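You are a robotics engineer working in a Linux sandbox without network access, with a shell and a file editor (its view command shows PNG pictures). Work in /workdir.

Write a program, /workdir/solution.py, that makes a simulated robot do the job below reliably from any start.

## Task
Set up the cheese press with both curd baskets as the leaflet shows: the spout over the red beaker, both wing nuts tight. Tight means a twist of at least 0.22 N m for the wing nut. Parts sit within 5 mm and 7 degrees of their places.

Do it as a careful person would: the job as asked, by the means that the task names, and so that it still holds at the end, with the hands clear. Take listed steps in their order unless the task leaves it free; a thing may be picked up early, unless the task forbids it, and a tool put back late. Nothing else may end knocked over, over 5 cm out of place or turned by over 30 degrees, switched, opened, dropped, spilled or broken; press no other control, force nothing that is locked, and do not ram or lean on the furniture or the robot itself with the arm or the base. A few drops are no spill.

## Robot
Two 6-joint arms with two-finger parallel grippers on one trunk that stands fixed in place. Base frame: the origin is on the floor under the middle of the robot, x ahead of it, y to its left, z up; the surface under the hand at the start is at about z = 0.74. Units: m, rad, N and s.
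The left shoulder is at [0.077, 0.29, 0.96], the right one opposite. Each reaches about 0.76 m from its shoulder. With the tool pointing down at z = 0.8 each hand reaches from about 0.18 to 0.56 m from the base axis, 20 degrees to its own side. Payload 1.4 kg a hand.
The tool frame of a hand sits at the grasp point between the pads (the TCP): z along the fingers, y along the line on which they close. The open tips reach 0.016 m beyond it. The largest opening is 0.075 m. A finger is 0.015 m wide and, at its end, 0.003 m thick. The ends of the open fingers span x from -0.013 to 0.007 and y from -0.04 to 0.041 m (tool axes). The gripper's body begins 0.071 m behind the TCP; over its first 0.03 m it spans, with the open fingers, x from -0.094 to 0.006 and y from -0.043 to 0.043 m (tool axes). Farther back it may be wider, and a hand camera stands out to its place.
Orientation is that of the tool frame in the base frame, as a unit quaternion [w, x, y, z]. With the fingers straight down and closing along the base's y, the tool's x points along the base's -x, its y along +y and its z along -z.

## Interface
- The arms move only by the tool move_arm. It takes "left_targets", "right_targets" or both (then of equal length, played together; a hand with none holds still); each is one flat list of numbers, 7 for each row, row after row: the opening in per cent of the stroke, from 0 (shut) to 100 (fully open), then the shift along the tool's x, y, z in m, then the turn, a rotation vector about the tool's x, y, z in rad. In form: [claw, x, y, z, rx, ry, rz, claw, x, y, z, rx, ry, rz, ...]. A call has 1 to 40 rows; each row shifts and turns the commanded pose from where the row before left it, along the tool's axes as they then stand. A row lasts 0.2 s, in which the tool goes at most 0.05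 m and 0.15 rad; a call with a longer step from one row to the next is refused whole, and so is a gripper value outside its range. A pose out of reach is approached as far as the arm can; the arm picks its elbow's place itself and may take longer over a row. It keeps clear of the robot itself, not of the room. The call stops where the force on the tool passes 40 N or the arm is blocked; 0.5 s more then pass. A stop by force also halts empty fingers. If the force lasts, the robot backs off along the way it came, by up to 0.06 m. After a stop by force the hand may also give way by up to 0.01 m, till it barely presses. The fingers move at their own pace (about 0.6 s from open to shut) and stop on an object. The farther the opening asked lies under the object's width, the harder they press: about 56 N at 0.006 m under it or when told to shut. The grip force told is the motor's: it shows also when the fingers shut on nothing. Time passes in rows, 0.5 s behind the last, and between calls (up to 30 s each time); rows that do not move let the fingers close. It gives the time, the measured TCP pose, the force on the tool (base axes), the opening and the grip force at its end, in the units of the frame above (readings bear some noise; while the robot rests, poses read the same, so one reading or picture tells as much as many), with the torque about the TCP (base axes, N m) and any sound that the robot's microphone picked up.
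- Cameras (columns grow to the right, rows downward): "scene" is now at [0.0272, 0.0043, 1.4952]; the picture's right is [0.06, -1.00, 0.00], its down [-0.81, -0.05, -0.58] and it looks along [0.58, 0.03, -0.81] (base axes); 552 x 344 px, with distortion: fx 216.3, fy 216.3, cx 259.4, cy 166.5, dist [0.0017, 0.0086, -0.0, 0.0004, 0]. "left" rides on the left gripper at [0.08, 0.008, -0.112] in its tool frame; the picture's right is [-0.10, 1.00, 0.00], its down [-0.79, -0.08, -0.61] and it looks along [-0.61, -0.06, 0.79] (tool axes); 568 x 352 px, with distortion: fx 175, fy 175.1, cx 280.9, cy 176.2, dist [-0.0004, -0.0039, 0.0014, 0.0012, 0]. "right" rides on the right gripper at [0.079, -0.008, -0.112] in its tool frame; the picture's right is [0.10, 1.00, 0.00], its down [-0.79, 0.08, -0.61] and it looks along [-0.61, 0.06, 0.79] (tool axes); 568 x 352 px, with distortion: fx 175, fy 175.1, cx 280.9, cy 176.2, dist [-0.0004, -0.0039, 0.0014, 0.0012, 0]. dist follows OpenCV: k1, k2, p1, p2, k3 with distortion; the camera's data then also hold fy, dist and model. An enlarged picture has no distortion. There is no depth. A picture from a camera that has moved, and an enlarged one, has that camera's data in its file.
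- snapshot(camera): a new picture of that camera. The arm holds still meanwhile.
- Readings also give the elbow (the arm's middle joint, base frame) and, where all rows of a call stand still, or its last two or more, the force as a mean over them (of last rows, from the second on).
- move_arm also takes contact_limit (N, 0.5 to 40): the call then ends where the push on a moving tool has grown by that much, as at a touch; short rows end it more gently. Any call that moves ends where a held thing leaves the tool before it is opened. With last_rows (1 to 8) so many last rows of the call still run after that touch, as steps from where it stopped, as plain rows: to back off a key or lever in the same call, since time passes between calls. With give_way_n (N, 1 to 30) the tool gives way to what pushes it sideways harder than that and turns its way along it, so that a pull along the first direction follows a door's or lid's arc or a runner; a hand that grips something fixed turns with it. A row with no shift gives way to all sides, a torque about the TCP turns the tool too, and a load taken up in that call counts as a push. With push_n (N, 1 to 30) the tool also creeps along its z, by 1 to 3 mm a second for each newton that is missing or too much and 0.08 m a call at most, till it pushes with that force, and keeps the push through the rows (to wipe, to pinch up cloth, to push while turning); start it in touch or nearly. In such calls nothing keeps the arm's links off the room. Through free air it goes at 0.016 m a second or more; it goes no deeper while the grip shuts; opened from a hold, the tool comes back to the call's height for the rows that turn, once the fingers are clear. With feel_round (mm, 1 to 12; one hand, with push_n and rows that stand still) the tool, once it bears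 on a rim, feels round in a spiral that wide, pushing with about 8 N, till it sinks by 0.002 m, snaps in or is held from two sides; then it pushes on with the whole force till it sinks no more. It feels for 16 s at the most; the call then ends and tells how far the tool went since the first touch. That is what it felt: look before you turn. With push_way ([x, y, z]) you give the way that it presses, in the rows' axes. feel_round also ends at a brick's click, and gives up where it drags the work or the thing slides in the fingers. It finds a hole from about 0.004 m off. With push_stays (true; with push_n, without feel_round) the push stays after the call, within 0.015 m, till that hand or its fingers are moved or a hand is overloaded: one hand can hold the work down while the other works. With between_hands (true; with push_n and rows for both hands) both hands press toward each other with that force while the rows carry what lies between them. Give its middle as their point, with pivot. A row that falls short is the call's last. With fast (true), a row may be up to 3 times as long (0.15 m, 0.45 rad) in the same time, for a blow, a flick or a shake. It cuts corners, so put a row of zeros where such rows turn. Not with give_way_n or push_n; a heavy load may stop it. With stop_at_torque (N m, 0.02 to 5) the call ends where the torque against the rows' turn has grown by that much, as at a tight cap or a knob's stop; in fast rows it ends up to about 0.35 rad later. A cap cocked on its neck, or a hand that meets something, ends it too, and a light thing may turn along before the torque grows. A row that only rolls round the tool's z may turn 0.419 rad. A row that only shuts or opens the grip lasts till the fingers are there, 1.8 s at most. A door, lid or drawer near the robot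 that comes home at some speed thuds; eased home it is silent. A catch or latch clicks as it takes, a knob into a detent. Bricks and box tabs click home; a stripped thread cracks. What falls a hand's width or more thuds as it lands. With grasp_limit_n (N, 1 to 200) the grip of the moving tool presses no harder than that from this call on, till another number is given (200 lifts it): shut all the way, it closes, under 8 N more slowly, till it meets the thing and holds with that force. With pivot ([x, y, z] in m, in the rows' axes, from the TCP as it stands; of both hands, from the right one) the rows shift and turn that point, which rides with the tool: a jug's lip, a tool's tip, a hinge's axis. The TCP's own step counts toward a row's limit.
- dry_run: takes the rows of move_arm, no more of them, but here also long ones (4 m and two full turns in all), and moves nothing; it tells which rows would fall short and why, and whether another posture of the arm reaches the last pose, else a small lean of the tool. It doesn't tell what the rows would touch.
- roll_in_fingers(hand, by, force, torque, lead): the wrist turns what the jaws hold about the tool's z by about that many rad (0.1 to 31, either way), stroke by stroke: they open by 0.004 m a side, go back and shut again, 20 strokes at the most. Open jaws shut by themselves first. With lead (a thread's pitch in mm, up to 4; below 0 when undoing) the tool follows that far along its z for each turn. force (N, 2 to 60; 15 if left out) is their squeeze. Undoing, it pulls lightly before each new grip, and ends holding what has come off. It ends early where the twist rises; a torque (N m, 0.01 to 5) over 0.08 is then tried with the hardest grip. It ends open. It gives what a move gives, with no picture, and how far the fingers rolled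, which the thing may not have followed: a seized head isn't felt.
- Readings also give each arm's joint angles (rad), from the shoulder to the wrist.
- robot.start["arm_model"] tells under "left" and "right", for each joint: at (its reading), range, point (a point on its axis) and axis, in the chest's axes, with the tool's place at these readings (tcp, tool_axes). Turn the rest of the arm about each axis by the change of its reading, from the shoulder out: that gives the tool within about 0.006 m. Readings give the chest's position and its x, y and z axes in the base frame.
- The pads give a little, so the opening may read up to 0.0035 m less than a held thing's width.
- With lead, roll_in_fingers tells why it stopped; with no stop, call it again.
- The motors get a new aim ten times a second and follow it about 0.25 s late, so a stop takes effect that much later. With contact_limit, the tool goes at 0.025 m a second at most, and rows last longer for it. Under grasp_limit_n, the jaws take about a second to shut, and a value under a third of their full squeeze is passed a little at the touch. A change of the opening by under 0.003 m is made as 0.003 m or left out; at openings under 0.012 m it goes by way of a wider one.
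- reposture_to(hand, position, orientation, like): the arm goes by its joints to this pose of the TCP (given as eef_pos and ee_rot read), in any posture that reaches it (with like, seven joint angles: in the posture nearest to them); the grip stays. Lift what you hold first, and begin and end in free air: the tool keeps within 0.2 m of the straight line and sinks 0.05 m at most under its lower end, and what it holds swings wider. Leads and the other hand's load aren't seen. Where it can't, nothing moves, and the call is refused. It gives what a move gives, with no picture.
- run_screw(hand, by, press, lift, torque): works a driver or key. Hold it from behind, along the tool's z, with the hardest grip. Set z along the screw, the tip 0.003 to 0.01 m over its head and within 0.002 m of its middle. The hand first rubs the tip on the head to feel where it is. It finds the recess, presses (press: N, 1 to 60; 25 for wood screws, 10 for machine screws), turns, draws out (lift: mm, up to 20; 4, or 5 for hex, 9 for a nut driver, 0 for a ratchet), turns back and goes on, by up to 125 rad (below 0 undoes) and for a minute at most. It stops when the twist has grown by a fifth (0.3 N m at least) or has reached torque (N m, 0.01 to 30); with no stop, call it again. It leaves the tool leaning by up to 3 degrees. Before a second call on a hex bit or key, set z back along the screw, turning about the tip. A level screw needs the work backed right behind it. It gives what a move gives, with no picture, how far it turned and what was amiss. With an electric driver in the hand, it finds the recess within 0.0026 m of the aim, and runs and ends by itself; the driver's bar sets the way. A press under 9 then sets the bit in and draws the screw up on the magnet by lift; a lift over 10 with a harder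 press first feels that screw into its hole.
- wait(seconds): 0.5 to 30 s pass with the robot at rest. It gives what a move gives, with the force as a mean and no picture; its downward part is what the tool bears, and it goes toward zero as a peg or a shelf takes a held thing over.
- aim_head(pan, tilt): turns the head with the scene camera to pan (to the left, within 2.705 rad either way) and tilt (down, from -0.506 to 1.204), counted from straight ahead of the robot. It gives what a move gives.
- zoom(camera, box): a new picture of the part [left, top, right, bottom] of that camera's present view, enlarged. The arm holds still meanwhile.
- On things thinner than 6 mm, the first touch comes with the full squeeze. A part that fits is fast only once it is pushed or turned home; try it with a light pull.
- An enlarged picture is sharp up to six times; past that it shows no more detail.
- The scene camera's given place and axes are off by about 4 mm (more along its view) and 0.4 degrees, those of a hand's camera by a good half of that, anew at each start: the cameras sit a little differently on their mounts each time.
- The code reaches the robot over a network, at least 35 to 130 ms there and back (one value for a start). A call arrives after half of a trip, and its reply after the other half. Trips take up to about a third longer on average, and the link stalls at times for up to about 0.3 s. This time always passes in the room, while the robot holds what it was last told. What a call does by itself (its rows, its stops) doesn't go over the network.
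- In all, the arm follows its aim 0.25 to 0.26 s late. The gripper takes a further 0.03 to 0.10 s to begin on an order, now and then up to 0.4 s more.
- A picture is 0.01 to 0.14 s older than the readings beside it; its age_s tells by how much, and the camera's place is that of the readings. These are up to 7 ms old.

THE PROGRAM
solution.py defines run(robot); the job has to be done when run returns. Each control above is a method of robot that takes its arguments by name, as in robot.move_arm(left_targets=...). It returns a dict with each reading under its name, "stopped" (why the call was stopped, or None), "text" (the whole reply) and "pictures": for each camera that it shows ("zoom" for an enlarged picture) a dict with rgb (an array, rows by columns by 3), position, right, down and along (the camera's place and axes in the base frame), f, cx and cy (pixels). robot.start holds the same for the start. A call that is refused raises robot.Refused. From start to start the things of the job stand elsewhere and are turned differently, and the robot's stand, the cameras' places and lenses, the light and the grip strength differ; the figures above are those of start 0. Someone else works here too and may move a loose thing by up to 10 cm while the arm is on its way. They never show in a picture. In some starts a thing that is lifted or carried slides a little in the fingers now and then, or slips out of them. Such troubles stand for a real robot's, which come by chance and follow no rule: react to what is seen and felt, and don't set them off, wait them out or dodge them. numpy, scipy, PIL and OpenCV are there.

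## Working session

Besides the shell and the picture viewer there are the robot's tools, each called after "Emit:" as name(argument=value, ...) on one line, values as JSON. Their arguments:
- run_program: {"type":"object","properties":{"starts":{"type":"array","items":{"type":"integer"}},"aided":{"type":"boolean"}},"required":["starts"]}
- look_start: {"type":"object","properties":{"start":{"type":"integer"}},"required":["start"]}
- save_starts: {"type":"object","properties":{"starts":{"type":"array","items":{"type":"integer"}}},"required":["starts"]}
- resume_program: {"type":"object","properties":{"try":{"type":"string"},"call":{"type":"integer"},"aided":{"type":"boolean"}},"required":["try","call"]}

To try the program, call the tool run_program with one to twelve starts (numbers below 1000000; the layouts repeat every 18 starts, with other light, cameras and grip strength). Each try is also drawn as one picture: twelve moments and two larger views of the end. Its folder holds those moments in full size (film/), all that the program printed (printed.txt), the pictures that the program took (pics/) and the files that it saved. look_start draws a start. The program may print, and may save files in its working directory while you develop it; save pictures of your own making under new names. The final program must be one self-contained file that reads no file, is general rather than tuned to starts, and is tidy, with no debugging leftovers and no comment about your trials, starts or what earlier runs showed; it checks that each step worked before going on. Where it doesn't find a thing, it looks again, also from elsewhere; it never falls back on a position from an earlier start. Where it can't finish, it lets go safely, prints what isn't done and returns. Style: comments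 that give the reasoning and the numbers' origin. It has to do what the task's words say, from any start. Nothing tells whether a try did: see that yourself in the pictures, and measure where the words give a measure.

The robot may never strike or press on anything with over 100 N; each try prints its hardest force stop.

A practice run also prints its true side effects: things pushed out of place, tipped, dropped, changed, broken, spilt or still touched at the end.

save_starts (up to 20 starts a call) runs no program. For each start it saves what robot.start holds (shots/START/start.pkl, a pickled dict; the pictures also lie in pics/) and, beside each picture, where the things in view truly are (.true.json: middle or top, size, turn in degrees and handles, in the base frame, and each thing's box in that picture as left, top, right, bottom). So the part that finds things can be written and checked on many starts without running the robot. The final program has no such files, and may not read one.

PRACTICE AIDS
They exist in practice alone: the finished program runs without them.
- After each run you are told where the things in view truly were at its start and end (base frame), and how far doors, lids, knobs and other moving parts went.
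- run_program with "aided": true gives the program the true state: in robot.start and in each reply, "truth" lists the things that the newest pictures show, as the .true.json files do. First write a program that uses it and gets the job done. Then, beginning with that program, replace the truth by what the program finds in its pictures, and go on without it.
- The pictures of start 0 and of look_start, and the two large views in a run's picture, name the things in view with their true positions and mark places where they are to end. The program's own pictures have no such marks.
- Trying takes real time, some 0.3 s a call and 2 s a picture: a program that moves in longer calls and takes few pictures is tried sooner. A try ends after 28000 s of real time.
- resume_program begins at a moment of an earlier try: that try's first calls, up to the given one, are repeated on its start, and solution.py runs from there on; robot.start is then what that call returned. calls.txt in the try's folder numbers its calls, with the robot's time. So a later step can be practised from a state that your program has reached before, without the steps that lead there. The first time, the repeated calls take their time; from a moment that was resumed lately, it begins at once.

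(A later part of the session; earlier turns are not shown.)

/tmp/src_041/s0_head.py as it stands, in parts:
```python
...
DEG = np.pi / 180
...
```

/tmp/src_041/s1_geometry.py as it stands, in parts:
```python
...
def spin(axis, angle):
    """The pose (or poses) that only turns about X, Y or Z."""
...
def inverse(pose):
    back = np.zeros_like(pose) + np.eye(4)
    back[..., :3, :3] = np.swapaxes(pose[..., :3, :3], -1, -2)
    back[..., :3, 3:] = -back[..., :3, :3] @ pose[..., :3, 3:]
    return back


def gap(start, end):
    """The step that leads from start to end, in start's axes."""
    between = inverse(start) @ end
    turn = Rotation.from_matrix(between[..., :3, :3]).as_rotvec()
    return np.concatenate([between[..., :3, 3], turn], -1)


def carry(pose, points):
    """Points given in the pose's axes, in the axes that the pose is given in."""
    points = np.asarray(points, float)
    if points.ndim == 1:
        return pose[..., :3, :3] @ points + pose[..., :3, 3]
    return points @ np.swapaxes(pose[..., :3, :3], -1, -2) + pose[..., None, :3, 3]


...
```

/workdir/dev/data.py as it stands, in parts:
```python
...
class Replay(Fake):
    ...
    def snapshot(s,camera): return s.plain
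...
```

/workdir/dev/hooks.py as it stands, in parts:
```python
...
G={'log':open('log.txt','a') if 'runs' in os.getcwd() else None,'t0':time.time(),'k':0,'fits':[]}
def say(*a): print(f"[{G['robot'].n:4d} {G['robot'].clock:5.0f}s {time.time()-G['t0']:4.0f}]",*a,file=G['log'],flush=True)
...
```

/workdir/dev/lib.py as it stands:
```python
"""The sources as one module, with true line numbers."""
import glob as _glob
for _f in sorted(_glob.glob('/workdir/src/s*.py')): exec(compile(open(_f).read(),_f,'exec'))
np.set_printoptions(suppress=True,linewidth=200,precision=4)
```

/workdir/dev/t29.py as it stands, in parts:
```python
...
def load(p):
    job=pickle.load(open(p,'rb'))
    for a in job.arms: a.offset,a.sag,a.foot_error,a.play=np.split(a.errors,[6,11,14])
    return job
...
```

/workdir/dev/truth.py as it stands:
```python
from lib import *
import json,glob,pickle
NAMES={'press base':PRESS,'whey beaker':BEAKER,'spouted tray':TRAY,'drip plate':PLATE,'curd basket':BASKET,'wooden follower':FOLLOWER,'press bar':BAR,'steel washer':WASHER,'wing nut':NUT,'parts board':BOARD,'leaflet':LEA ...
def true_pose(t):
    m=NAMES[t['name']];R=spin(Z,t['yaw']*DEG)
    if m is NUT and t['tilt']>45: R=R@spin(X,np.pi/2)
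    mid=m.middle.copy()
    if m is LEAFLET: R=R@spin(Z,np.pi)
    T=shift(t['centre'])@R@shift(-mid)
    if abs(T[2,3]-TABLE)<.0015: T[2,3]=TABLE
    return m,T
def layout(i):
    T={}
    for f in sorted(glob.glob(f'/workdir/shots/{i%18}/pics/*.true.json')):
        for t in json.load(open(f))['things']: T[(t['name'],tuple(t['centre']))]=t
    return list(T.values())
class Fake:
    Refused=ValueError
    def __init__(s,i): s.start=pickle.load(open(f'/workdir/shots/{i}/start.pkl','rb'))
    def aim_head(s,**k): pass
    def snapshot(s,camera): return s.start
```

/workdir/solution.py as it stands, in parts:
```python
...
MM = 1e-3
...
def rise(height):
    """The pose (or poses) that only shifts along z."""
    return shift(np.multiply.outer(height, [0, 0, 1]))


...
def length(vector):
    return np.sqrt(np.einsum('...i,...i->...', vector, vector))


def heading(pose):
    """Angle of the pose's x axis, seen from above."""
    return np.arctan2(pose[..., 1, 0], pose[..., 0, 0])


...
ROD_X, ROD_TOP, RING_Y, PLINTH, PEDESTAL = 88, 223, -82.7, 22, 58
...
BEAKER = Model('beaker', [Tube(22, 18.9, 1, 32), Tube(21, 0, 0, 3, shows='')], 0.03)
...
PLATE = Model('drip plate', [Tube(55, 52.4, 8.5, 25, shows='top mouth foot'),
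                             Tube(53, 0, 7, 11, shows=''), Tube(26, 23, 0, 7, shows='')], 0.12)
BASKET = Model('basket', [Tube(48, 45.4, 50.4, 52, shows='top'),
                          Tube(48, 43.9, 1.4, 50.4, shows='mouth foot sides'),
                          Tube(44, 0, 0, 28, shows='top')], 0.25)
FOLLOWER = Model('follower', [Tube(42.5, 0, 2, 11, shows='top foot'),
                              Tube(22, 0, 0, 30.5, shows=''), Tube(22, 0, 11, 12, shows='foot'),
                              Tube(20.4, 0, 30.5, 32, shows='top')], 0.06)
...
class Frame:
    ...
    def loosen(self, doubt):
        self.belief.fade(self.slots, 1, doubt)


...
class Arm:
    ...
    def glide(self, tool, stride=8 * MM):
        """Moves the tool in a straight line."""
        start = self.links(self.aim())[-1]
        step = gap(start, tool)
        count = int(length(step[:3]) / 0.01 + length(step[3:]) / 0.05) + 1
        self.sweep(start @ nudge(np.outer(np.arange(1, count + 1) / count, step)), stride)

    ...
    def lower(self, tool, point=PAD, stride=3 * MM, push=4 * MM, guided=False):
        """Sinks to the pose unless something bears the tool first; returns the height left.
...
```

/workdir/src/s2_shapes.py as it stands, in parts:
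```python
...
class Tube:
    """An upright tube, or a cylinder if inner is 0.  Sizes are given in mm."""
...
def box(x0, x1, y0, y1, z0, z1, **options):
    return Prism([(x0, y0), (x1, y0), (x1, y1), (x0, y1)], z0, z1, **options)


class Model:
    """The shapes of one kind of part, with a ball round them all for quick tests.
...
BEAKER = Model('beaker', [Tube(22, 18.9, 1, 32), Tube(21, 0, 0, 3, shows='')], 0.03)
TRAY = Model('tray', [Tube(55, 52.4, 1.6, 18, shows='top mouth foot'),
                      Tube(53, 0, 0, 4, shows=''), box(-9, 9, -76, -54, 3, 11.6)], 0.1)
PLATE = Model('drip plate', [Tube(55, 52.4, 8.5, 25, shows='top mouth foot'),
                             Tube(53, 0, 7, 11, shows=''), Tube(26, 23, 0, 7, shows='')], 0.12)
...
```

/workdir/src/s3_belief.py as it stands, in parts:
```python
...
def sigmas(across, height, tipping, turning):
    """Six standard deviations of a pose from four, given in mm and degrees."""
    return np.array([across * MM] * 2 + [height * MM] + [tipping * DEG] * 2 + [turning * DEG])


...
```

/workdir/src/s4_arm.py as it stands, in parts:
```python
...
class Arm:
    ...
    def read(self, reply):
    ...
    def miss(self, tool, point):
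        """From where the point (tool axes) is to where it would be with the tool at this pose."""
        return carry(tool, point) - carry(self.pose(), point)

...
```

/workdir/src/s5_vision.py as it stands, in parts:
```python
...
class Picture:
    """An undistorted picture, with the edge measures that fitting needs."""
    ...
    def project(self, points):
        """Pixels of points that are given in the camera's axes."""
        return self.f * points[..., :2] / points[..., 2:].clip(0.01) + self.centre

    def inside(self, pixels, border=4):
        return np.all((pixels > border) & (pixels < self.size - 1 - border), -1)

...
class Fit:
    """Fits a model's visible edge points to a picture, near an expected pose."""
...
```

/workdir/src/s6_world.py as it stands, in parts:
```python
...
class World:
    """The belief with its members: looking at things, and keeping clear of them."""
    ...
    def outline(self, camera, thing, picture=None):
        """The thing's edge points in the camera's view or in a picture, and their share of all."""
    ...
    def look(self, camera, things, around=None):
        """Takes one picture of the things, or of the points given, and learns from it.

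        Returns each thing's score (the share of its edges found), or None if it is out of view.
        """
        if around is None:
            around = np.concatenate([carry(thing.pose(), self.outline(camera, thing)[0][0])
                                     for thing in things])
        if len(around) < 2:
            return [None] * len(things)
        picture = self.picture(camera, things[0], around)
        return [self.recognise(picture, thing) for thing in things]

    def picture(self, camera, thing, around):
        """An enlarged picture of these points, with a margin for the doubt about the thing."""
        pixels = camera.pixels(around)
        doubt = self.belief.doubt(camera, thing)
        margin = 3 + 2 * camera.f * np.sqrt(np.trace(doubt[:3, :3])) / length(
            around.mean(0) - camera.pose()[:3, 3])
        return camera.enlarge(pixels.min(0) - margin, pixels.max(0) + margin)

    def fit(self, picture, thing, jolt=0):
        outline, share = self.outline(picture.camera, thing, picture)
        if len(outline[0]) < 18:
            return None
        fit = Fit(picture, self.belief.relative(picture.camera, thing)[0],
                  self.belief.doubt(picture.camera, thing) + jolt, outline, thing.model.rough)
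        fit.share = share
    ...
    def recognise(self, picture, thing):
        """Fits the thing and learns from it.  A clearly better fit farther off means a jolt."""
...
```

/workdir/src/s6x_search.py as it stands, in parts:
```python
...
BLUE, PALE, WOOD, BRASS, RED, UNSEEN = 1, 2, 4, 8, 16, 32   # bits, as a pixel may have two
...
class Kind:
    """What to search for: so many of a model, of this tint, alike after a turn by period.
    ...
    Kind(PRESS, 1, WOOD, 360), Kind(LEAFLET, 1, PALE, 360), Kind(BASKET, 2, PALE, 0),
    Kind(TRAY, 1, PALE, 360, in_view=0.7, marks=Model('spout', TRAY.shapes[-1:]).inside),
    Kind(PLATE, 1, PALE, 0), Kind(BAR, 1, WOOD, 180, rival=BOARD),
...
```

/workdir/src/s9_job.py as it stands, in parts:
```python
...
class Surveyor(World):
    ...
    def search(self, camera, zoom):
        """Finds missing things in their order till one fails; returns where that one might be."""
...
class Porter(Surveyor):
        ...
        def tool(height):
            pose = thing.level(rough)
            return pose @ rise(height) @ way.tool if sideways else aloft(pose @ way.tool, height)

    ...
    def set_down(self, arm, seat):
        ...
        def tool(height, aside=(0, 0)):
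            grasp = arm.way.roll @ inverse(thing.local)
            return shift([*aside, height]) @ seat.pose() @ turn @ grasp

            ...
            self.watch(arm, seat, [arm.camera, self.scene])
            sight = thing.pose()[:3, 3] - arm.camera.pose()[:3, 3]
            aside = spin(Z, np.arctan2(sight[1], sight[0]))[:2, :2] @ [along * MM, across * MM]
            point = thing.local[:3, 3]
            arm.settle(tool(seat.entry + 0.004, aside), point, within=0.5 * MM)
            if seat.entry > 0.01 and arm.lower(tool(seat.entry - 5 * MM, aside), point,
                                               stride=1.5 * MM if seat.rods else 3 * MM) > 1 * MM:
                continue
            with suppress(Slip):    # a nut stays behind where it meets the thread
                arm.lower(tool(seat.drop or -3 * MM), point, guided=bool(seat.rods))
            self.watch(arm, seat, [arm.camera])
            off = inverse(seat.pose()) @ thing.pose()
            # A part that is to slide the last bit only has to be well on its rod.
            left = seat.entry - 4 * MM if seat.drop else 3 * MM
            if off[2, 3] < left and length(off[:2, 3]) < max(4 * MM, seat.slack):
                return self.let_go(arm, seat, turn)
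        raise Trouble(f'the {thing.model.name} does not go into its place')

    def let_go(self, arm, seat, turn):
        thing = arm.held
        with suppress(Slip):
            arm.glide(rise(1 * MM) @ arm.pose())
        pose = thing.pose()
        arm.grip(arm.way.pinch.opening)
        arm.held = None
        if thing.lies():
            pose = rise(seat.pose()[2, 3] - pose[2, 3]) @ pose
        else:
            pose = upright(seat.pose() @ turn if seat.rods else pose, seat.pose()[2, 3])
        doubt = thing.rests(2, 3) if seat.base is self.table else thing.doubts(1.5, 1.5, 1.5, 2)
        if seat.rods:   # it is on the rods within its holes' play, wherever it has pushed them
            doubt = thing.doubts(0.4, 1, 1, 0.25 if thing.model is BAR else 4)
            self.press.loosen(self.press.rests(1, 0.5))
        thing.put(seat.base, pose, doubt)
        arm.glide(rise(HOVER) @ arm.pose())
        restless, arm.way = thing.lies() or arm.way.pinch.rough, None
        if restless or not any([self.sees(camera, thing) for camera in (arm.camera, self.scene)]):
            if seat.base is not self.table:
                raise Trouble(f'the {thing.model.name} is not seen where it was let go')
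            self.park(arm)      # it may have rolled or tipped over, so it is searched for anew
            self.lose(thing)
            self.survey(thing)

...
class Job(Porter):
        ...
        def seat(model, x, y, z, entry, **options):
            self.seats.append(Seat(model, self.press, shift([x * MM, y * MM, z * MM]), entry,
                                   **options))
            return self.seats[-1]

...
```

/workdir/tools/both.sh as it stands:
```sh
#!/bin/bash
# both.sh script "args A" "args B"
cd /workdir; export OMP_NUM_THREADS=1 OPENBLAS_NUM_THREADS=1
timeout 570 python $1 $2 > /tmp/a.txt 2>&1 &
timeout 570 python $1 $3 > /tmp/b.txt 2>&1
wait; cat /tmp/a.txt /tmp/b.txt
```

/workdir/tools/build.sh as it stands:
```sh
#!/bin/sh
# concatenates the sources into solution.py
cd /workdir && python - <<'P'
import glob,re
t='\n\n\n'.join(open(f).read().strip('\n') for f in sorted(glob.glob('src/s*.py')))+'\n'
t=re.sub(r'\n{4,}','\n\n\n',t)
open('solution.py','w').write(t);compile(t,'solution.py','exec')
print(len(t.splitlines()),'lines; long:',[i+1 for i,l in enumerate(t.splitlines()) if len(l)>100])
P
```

View /workdir/view/f.png

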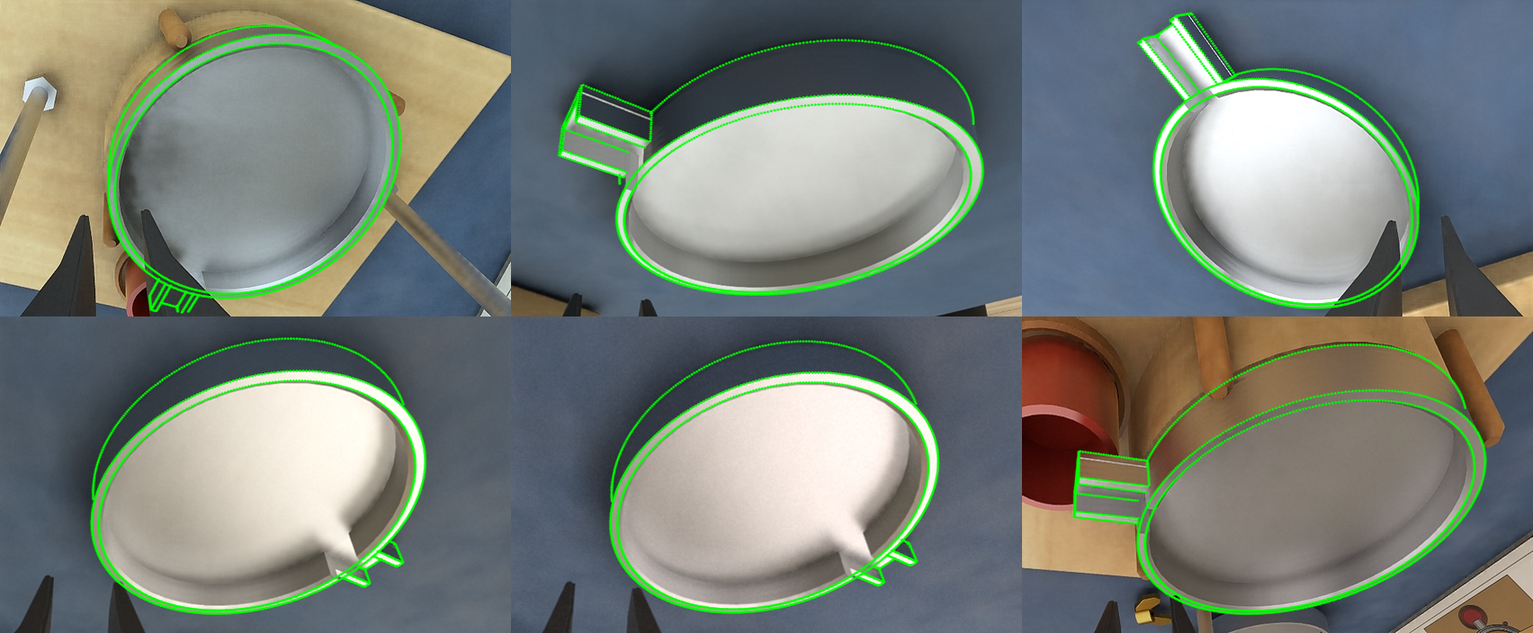

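```bash
cd /workdir/dev; cat > t62.py <<'EOF'
import sys
from truth import *
from PIL import Image
V=[v for v in pickle.load(open('tray_fits.pkl','rb')) if v['score']>.5 and '049_' in v['file']][int(sys.argv[1])::2]
body=[Tube(55,52.4,1.6,18,shows='top mouth foot'),Tube(53,0,0,4,shows='')]
spout=[box(-8.9,-6.2,-75.8,-54,1.2,11.7),box(6.2,8.9,-75.8,-54,1.2,11.7),box(-6.2,6.2,-75.8,-54,1.2,4)]
notch=[box(x-.05,x+.05,-54.6,-50.7,4,18) for x in(-6.2,6.2)]
M={'old':TRAY,'new':Model('t',body+spout),'notch':Model('t',body+spout+notch)}
Y=np.arange(-15,16,3)
R={k:[] for k in M}
for v in V:
    pic=Picture(None,np.array(Image.open(v['file']).convert('RGB')),v['f'],v['centre'])
    for k,m in M.items():
        res=[]
        for y in Y:
            T=v['pose']@spin(Z,(y+1.3)*DEG);o=m.outline(inverse(T)[:3,3],pic.f);ok=pic.inside(pic.project(carry(T,o[0])))
            o=[p[ok][::ok.sum()//500+1] for p in o]
            f=Fit(pic,T,np.diag(sigmas(.5,.5,.5,1.5)**2),o,m.rough);res.append((f.score,np.degrees(gap(v['pose'],f.pose)[5])))
        res=np.array(res);b=res[res[:,0].argmax()];far=res[abs(res[:,1]-b[1])>3.5]
        R[k].append((b[1],b[0],b[0]-far[:,0].max(),v['cam']=='scene'))
for k,r in R.items():
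    r=np.array(r)
    for sc in(0,1):
        q=r[r[:,3]==sc];print(k,'scene' if sc else 'hand',len(q),'score %.2f'%q[:,1].mean(),'margins',np.percentile(q[:,2],[0,10,50]).round(3),'yaws',np.sort(abs(q[:,0]))[-5:].round(1))
EOF
cd ..; tools/both.sh dev/t62.py 0 1
```

```text
Traceback (most recent call last):
  File "/workdir/dev/t62.py", line 4, in <module>
    V=[v for v in pickle.load(open('tray_fits.pkl','rb')) if v['score']>.5 and '049_' in v['file']][int(sys.argv[1])::2]
                              ~~~~^^^^^^^^^^^^^^^^^^^^^^
FileNotFoundError: [Errno 2] No such file or directory: 'tray_fits.pkl'
Traceback (most recent call last):
  File "/workdir/dev/t62.py", line 4, in <module>
    V=[v for v in pickle.load(open('tray_fits.pkl','rb')) if v['score']>.5 and '049_' in v['file']][int(sys.argv[1])::2]
                              ~~~~^^^^^^^^^^^^^^^^^^^^^^
FileNotFoundError: [Errno 2] No such file or directory: 'tray_fits.pkl'
```

```bash
cd /workdir; sed -i "s#open('tray_fits#open('/workdir/dev/tray_fits#" dev/t62.py; tools/both.sh dev/t62.py 0 1
```

```text
old hand 42 score 0.75 margins [0.002 0.008 0.029] yaws [0. 0. 0. 0. 0.]
old scene 12 score 0.62 margins [0.017 0.022 0.044] yaws [0.1 0.1 0.1 0.1 0.3]
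new hand 42 score 0.76 margins [0.018 0.02  0.053] yaws [0.3 0.3 0.4 0.7 0.9]
new scene 12 score 0.63 margins [0.045 0.055 0.082] yaws [0.1 0.1 0.1 0.2 0.2]
notch hand 42 score 0.75 margins [0.029 0.041 0.073] yaws [0.3 0.3 0.4 0.8 0.9]
notch scene 12 score 0.62 margins [0.044 0.06  0.096] yaws [0.1 0.1 0.1 0.1 0.3]
old hand 38 score 0.78 margins [0.001 0.013 0.037] yaws [0.1 0.1 0.1 0.2 1.8]
old scene 16 score 0.66 margins [0.021 0.024 0.033] yaws [0.1 0.1 0.1 0.1 1.2]
new hand 38 score 0.79 margins [0.018 0.026 0.065] yaws [0.3 0.4 0.7 0.9 1.7]
new scene 16 score 0.67 margins [0.033 0.049 0.064] yaws [0.1 0.1 0.1 0.1 1.2]
notch hand 38 score 0.77 margins [0.03  0.054 0.079] yaws [0.3 0.3 0.8 0.9 1.7]
notch scene 16 score 0.67 margins [0.051 0.059 0.081] yaws [0.1 0.1 0.1 0.3 1.3]
```

```bash
cd /workdir; python - <<'EOF'
import sys;sys.path.insert(0,'tools')
def sub(p,old,new):
    s=open(p).read();assert s.count(old)==1,(p,old);open(p,'w').write(s.replace(old,new))
sub('src/s2_shapes.py',"""TRAY = Model('tray', [Tube(55, 52.4, 1.6, 18, shows='top mouth foot'),
                      Tube(53, 0, 0, 4, shows=''), box(-9, 9, -76, -54, 3, 11.6)], 0.1)
""","""SPOUT = [box(-6.2, 6.2, -75.8, -54, 1.2, 4),    # its floor and its two walls
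         *[box(x - 1.4, x + 1.4, -75.8, -54, 1.2, 11.7) for x in (-7.55, 7.55)]]
NOTCH_CHEEKS = [box(x - 0.05, x + 0.05, -54.6, -50.7, 4, 18) for x in (-6.2, 6.2)]
TRAY = Model('tray', [Tube(55, 52.4, 1.6, 18, shows='top mouth foot'),
                      Tube(53, 0, 0, 4, shows=''), *SPOUT, *NOTCH_CHEEKS], 0.1)
""")
sub('src/s6x_search.py',"Model('spout', TRAY.shapes[-1:]).inside","Model('spout', [box(-9, 9, -76, -54, 3, 11)]).inside")
EOF
cat > dev/t63.py <<'EOF'
import sys
from truth import *
from PIL import Image
V=[v for v in pickle.load(open('/workdir/dev/tray_fits.pkl','rb')) if v['score']>.5][int(sys.argv[1])::4]
R=[];m=TRAY
for v in V:
    pic=Picture(None,np.array(Image.open(v['file']).convert('RGB')),v['f'],v['centre'])
    for y in (0,-3,5,-8,12):
        T=v['pose']@spin(Z,y*DEG);o=m.outline(inverse(T)[:3,3],pic.f);ok=pic.inside(pic.project(carry(T,o[0])))
        o=[p[ok][::ok.sum()//500+1] for p in o];D=np.diag(sigmas(.5,.5,.5,.5)**2)
        f=Fit(pic,T,D,o,m.rough);g=Fit(pic,T,D+np.diag(sigmas(0,0,0,8)**2),o,m.rough)
        R.append((y,g.score-f.score,np.degrees(gap(v['pose'],f.pose)[5]),np.degrees(gap(v['pose'],g.pose)[5])))
R=np.array(R)
for y in (0,-3,5,-8,12):
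    q=R[R[:,0]==y];fin=np.where(q[:,1]>.025,q[:,3],q[:,2]);print(y,len(q),'gain',np.percentile(q[:,1],[0,10,50,100]).round(3),'right',np.mean(abs(fin)<2).round(2),np.sort(abs(fin))[-4:].round(1))
EOF
tools/both.sh dev/t63.py 0 1; python - <<'EOF'
import glob,re,json,numpy as np
print('044: true offset from axis | belief off seat | miss after lower   (base x,y)')
rows={}
for d in sorted(glob.glob('runs/044_start*')):
    L=open(d+'/log.txt').read().splitlines()
    p=[l for l in L if 'calibrate' in l and 'true [' in l][-1];c=np.array(eval(re.search(r' true (\[[^]]*\])',p)[1]));yaw=np.radians(float(p.split('yaw')[1]))
    Rm=np.array([[np.cos(yaw),-np.sin(yaw)],[np.sin(yaw),np.cos(yaw)]]);ax=c[:2]+Rm@[0,.024];k=0
    for l in L:
        if '>> move' in l: dest='to press' in l
        if ' lower ' in l: miss=np.array(re.search(r'miss \[([^]]*)\]',l)[1].split(),float)
        m=re.search(r'== moved (basket|follower|drip plate) off seat \[([^]]*)\].* true (\[[^]]*\])',l)
        if m and dest:
            t=(np.array(eval(m[3]))[:2]-ax)*1e3;b=Rm@np.array(m[2].split(),float)[:2]
            rows.setdefault(m[1],[]).append(np.r_[t,b,-miss[:2]])
for k,r in rows.items():
    r=np.array(r);r=r[np.hypot(*r[:,:2].T)<10];f=lambda a:'%s±%s'%(a.mean(0).round(1),a.std(0).round(1))
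    print(k,len(r),'true',f(r[:,:2]),'belief',f(r[:,2:4]),'arm',f(r[:,4:]),'true-belief',f(r[:,:2]-r[:,2:4]),'true-arm',f(r[:,:2]-r[:,4:]),'max',np.sort(np.hypot(*r[:,:2].T))[-3:].round(1))
EOF
```

```text
0 51 gain [-0.003 -0.001 -0.     0.008] right 1.0 [0.3 0.4 0.7 1.7]
-3 51 gain [-0.001  0.003  0.039  0.123] right 0.96 [1.2 1.8 3.  3. ]
5 51 gain [-0.     0.054  0.084  0.136] right 0.96 [1.2 1.7 4.9 5.1]
-8 51 gain [0.001 0.043 0.094 0.15 ] right 0.9 [7.9 8.2 8.2 8.5]
12 51 gain [-0.01  -0.003  0.007  0.111] right 0.06 [12.7 12.7 13.1 13.3]
0 50 gain [-0.003 -0.002 -0.     0.003] right 1.0 [0.2 0.2 0.3 0.8]
-3 50 gain [-0.001  0.003  0.013  0.091] right 0.96 [0.4 1.1 2.7 2.9]
5 50 gain [0.013 0.057 0.092 0.129] right 0.98 [0.3 0.3 0.8 4.6]
-8 50 gain [0.002 0.027 0.095 0.131] right 0.88 [ 7.9  8.1  8.5 13.7]
12 50 gain [-0.007 -0.001  0.005  0.114] right 0.18 [12.7 13.2 13.2 13.6]
044: true offset from axis | belief off seat | miss after lower   (base x,y)
basket 24 true [-0.  -0.2]±[1.2 1. ] belief [-0.2 -0.1]±[0.9 0.8] arm [ 0.6 -0.3]±[0.6 0.6] true-belief [ 0.2 -0.2]±[0.4 0.4] true-arm [-0.6  0.1]±[1.4 1. ] max [2.1 2.1 2.3]
follower 24 true [-0.3 -0.4]±[1.  0.7] belief [-0.6 -0.5]±[1.1 0.7] arm [ 0.4 -0.2]±[0.5 0.6] true-belief [0.3 0.1]±[0.5 0.6] true-arm [-0.7 -0.3]±[1.1 0.9] max [2.  2.2 2.4]
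drip plate 14 true [ 0.1 -0.2]±[1.9 1.2] belief [-0.1 -0.1]±[1.7 1.1] arm [1.4 0.7]±[0.9 1.3] true-belief [ 0.2 -0.1]±[0.5 0.4] true-arm [-1.2 -0.9]±[2.  1.4] max [2.6 4.  4.8]
```

```bash
cd /workdir; python - <<'EOF'
import glob,re,numpy as np
for kind in('drip plate','basket'):
  print(kind,': lower above/miss | in-hand fit d | first fit after release d | final')
  rows=[]
  for d in sorted(glob.glob('runs/044_start*')+glob.glob('runs/049_start*')):
    L=open(d+'/log.txt').read().splitlines()
    for i,l in enumerate(L):
        m=re.search(r'== moved '+kind+r' off seat \[([^]]*)\]',l)
        if not m: continue
        j=max(k for k in range(i) if ' lower ' in L[k]);g=[k for k in range(j,i) if ' grip ' in L[k]]
        if not g: continue
        g=g[0];v=lambda s,p:np.array(re.search(p+r'\[([^]]*)\]',s)[1].split(),float)
        a=[x for x in L[j:g] if kind+' n=' in x];b=[x for x in L[g:i] if kind+' n=' in x]
        if not(a and b): continue
        fin=np.array(m[1].split(),float)
        if np.hypot(*fin[:2])>9: continue
        rows.append((np.hypot(*fin[:2]),d[-3:],v(L[j],'miss '),v(L[j],'F '),v(a[-1 if 'JOLT' in a[-1] else 0],'d='),v(b[0],'d=')))
  rows.sort(key=lambda r:-r[0])
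  for r in rows[:7 if kind[0]=='d' else 3]: print(' %.1f'%r[0],*r[1:])
  for k in(2,3,4,5):
    a=np.array([r[k] for r in rows]);print('  ',a.mean(0).round(1),a.std(0).round(1),end='')
  print()
EOF
```

```text
drip plate : lower above/miss | in-hand fit d | first fit after release d | finalTraceback (most recent call last):
  File "<stdin>", line 17, in <module>
  File "<stdin>", line 12, in <lambda>
ValueError: could not convert string to float: '0.4,'
```

```bash
cd /workdir; cat > tools/land.py <<'EOF'
import glob,re,sys,numpy as np
for kind in sys.argv[2].split(','):
  print(kind,': miss after lower | F | in-hand fit d | first fit after release d')
  rows=[]
  for d in sorted(sum([glob.glob(f'runs/{r}_start*') for r in sys.argv[1].split(',')],[])):
    L=open(d+'/log.txt').read().splitlines()
    for i,l in enumerate(L):
        m=re.search(r'== moved '+kind+r' off seat \[([^]]*)\]',l)
        if not m: continue
        j=max(k for k in range(i) if ' lower ' in L[k]);g=[k for k in range(j,i) if ' grip ' in L[k]]
        if not g: continue
        g=g[0];v=lambda s,p:np.array(re.search(p+r'\[([^]]*)\]',s)[1].replace(',','').split(),float)
        a=[x for x in L[j:g] if kind+' n=' in x];b=[x for x in L[g:i] if kind+' n=' in x]
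        if not(a and b): continue
        fin=np.array(m[1].split(),float)
        if np.hypot(*fin[:2])>9: continue
        rows.append((np.hypot(*fin[:2]),d[-3:],v(L[j],'miss '),v(L[j],'F '),v(a[-1 if 'JOLT' in a[-1] else 0],'d='),v(b[0],'d=')))
  rows.sort(key=lambda r:-r[0])
  for r in rows[:int(sys.argv[3])]: print(' %.1f'%r[0],*r[1:])
  for k in(2,4,5):
    a=np.array([r[k] for r in rows]);print('  ',a.mean(0).round(1),a.std(0).round(1),end='')
  print(' final %.1f'%np.mean([r[0] for r in rows]))
EOF
python tools/land.py 044,049 "drip plate,basket,follower" 5
```

```text
drip plate : miss after lower | F | in-hand fit d | first fit after release d
 4.0 t89 [-0.7  0.5 -2.8] [ 2.7 -1.   7.5] [ 0.1 -0.   0.3] [ 2.  -1.8  0.7]
 3.8 t93 [-2.6  1.4 -2.4] [1.4 0.7 3.2] [0.  0.1 0.3] [-0.  -1.   0.2]
 3.4 118 [ 0.9 -1.9 -2.2] [-3.6 -6.3  0.7] [-0.   0.2  0. ] [-1.6  1.6  0.4]
 2.6 t86 [-0.4 -0.2 -2.2] [ 0.7 -0.6  5.9] [0.5 0.2 1.2] [-0.8 -0.5  0.4]
 2.5 111 [-2.2 -0.3 -2.5] [ 0.3 -0.4  3.6] [0.2 0.1 0.3] [-0.2  0.4  0. ]
   [-1.4 -0.6 -2.8] [1.  1.4 0.6]   [0.1 0.1 0.5] [0.2 0.2 0.3]   [-0.2 -0.3  0.4] [0.9 0.8 0.4] final 1.7
basket : miss after lower | F | in-hand fit d | first fit after release d
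 2.7 117 [-0.3 -0.4 -2.5] [ 2.8 -3.4  3.4] [0.1 0.3 0.2] [-0.7  0.1  0.2]
 2.1 118 [-1.   0.5 -2.6] [ 1.9 -2.1  3.3] [ 0.  -0.1 -0.1] [-0.7 -0.2  0.2]
 2.0 116 [ 0.2  0.3 -3.6] [ 8.9 -0.6  3.2] [-0.  -0.1  0.2] [0.  0.8 0.6]
 1.9 t88 [-0.9  1.  -3.1] [-3.3  2.2 -0.1] [ 0.   0.1 -0.1] [-0.7  1.6  0.7]
 1.9 t94 [-0.9 -1.2 -2.6] [-5.7  1.5 -0.7] [-0.1  0.1  0.1] [-0.7 -0.5  0.3]
   [-0.6  0.3 -3. ] [0.6 0.6 0.4]   [0.  0.  0.1] [0.1 0.1 0.1]   [-0.1  0.2  0.3] [0.5 0.7 0.4] final 1.2
follower : miss after lower | F | in-hand fit d | first fit after release d
 2.8 118 [-0.7  0.5 -3.2] [ 1.7 -0.7  2.8] [0.  0.1 0.1] [-0.6  0.   1.3]
 2.6 t87 [ 0.   0.2 -2.7] [ 3.8 -0.8  4.5] [ 0.1 -0.   0.1] [0.7 0.8 1.7]
 2.5 t85 [-0.3  0.7 -3.7] [-4.4  1.9  1.1] [-0.   0.   0.1] [-3.4 -0.3  1. ]
 2.4 t94 [-0.4 -0.9 -2.4] [ 0.2 -1.   1.7] [0.1 0.  0.1] [-1.2 -0.4  0.4]
 2.3 109 [-1.1 -0.  -2.5] [-5.3  4.   1. ] [0.  0.  0.1] [-0.3  0.   0.7]
   [-0.5  0.2 -2.9] [0.6 0.6 0.4]   [0.  0.  0.1] [0.1 0.1 0.1]   [ 0. -0.  1.] [0.7 0.6 0.3] final 1.3
```

```bash
cd /workdir; python - <<'EOF'
def sub(p,old,new):
    s=open(p).read();assert s.count(old)==1,(p,old);open(p,'w').write(s.replace(old,new))
sub('src/s6_world.py',"""        picture = self.picture(camera, things[0], around)
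        return [self.recognise(picture, thing) for thing in things]
""","""        picture = self.picture(camera, things[0], around)
        if things[0].model is TRAY:
            self.find_spout(picture, things[0])
        return [self.recognise(picture, thing) for thing in things]

    def find_spout(self, picture, tray):
        \"\"\"Tries other turns, as a fit that mixes up the spout's two walls scores nearly as well.

        The right turn wins by 0.03 or more wherever the spout or its notch is in view.
        \"\"\"
        tray.loosen(np.diag(sigmas(0, 0, 0, 1.5) ** 2))
        turns, scores = tray.local @ spin(Z, np.r_[0:17:4, -4:-17:-4] * DEG), []
        for tray.local in turns:
            fit = self.fit(picture, tray)
            scores.append(fit.score if fit else 0)
        tray.local = turns[np.argmax(scores) if max(scores) > scores[0] + 0.025 else 0]
""")
sub('src/s9_job.py',"""            with suppress(Slip):    # a nut stays behind where it meets the thread
                arm.lower(tool(seat.drop or -3 * MM), point, guided=bool(seat.rods))
""","""            if seat.rods:
                with suppress(Slip):    # a nut stays behind where it meets the thread
                    arm.lower(tool(seat.drop or -3 * MM), point, guided=True)
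            else:   # pressed on, the part would be dragged aside, and with it those below
                arm.lower(tool(0.5 * MM), point)
""")
sub('src/s9_job.py',"""        with suppress(Slip):
            arm.glide(rise(1 * MM) @ arm.pose())
        pose = thing.pose()
""","""        if seat.rods or seat.base is self.table:    # here the hand presses, so it eases off
            with suppress(Slip):
                arm.glide(rise(1 * MM) @ arm.pose())
        pose = thing.pose()
""")
EOF
grep -n "def unfold" -B2 -A8 src/s9_job.py | head -5; cat >> dev/hooks.py <<'EOF'

def stack(tag):
    """True offsets of the stack from the press's axis, in the press's axes (aided runs)."""
    if not G['robot'].start.get('truth'): return
    T=G['robot'].snapshot(camera='scene').get('truth',[]);p=[t for t in T if t['name']=='press base']
    if not p: return
    P=true_pose(p[0])[1];out=[]
    for t in sorted(T,key=lambda t:t['centre'][2]):
        if NAMES[t['name']] in(BEAKER,TRAY,BASKET,FOLLOWER,PLATE) and t['centre'][2]>.775:
            o=inverse(P)@true_pose(t)[1];v=o[:2,3]*1e3-[0,RING_Y*(NAMES[t['name']] is BEAKER)]
            out.append(f"{t['name'].split()[-1][:3]} {v[0]:.1f},{v[1]:.1f}"+(f"/{np.degrees(heading(o)):.0f}" if 'tray' in t['name'] else ''))
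    say('STACK',tag,'|',' '.join(out))
def _stack_after(cls,name,fmt):
    f=getattr(cls,name)
    def g(self,*a):
        r=f(self,*a);stack(fmt(*a));return r
    setattr(cls,name,g)
_stack_after(Porter,'move',lambda th,*a:th.model.name);_stack_after(Job,'draw_near',lambda *a:'pull');_stack_after(Job,'screw',lambda *a:'screw')
_find_spout=World.find_spout
def find_spout(s,pic,tray):
    T=tray.local;G['quiet']=True
    try: _find_spout(s,pic,tray)
    finally: G['quiet']=False
    if length(gap(T,tray.local))>1e-6: say('SPOUT turned',np.degrees(gap(T,tray.local)[5]).round())
World.find_spout=find_spout
EOF
tools/build.sh; cp tools/stub_full.py solution.py; cat solution.py; cat dev/t17.py | head -30 | cut -c1-200
```

```text
13-            self.travel(arm, parked(arm))
14-
15:    def unfold(self):
16-        """Raises both hands straight up, then parks them, before anything has been seen."""
17-        for arm in self.arms:
2552 lines; long: [1320]
import sys;sys.path.insert(0,'/workdir/dev')
from hooks import full
def run(robot):
    full(robot)
from data import *
import os,time,sys,resource
RUNS=['035_start%d'%i for i in(0,3,4,6,10,11,13,14,17)]+['031_start%d'%i for i in(2,7,8)]+['030_start1']+PATHS
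_t=Search.trial
def trial(s,th,kind,pic,pose):
    r=_t(s,th,kind,pic,pose)
    if r[3]: s.trials.append((r[0],r[1],s.camera.pose()@r[3].pose,th.model))
    return r
Search.trial=trial
for k in sys.argv[1:]:
    p=RUNS[int(k)];r,w=load(p) if p.endswith('pkl') else load_run(p);t0=time.time();s=Search(w,w.scene,3);out=[];name=p.split('start')[1].split('/')[0]
    for th in list(w.missing)[:int(os.environ.get('N',99))]:
        s.trials=[];m=th.model;t1=time.time();left=s.find(th,KINDS[th.model]);T=[true_pose(t)[1] for t in r.d['truth'] if NAMES[t['name']] is m];err=''
        def wrong(P):
            if not T: return ''
            g=min([gap(x,P) for x in T],key=lambda g:length(g[:3]));a=0 if m.round else wrapped(length(g[3:]),np.pi if m in(BAR,NUT) else 2*np.pi)
            return f'E{length(g[:3])*1e3:.0f}/{a/DEG:.0f}' if length(g[:3])>(.04 if m is LEAFLET else .02) or abs(a)>.12 else ''
        own=[t for t in s.trials if t[3] is m];good=[t for t in own if not wrong(t[2])];bad=[t for t in own if wrong(t[2])];riv=[t for t in s.trials if t[3] is not m]
        def f(ts):
            if not ts: return '-'
            t=max(ts,key=lambda t:t[0]);return f'{t[0]*100:.0f}'+'p'*bool(t[1])
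        out.append(m.name[:3]+f(good)+'/'+f(bad)+(str([round(t[0]*100) for t in riv]) if riv else '')+('!MISS%d'%len(left) if th in w.missing else wrong(th.pose()))+(f'({time.time()-t1:.0f}s)' if time
    print(name,' '.join(out),'%.0fs'%(time.time()-t0),resource.getrusage(0).ru_maxrss//1024,flush=True)
    cv2.imwrite(f'/tmp/tint{name}.png',PALETTE[s.tints[1]]//(2-s.table[...,None]))
```

```bash
cd /workdir; python - <<'EOF'
def sub(p,old,new):
    s=open(p).read();assert s.count(old)==1,(p,old);open(p,'w').write(s.replace(old,new))
sub('src/s6x_search.py',"""    Kind(TRAY, 1, PALE, 360, in_view=0.7, marks=Model('spout', [box(-9, 9, -76, -54, 3, 11)]).inside),
""","""    Kind(TRAY, 1, PALE, 360, in_view=0.7, marks=Model('spout', SPOUT).inside),
""")
EOF
tools/build.sh; cp tools/stub_full.py solution.py; N=6 tools/both.sh dev/t17.py "0 1 2 3 4 5 6 7 8 9 10" "11 12 13 14 15 16 17 18 19 20 21" | awk '{print $1,$6,$7}' | paste -sd' ' | fold -w 200
```

```text
2552 lines; long: []
0 tra150/135!MISS2 dri145p/172pE187/0 3 tra166p/128p dri160p/- 4 tra168p/131(14s) dri152p/- 6 tra155p/124(4s) dri148p/- 10 tra-/125!MISS3 dri159p/164pE314/0 11 tra168p/135 dri151p/- 13 tra166p/128p dr
i144p/- 14 tra170p/130 dri165p/- 17 tra170p/135 dri171p/- 2 tra127/129!MISS3 dri166p/172pE174/0 7 tra155p/124(11s) dri147p/90 8 tra158p/120 dri157p/- 1 tra168p/123 dri145p/- 18 tra159/137!MISS2 dri166
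p/176pE193/0 19 tra169p/133 dri171p/- 20 tra146/128!MISS4(10s) dri167p/175pE166/0 23 tra159p/128(9s) dri143p/- 26 tra160p/125 dri162p/- 28 tra-/128!MISS4(11s) dri172p/175pE317/0 31 tra169p/141p(6s) dr
i158p/96 32 tra171p/130 dri167p/- 35 tra168p/134 dri168p/-
```

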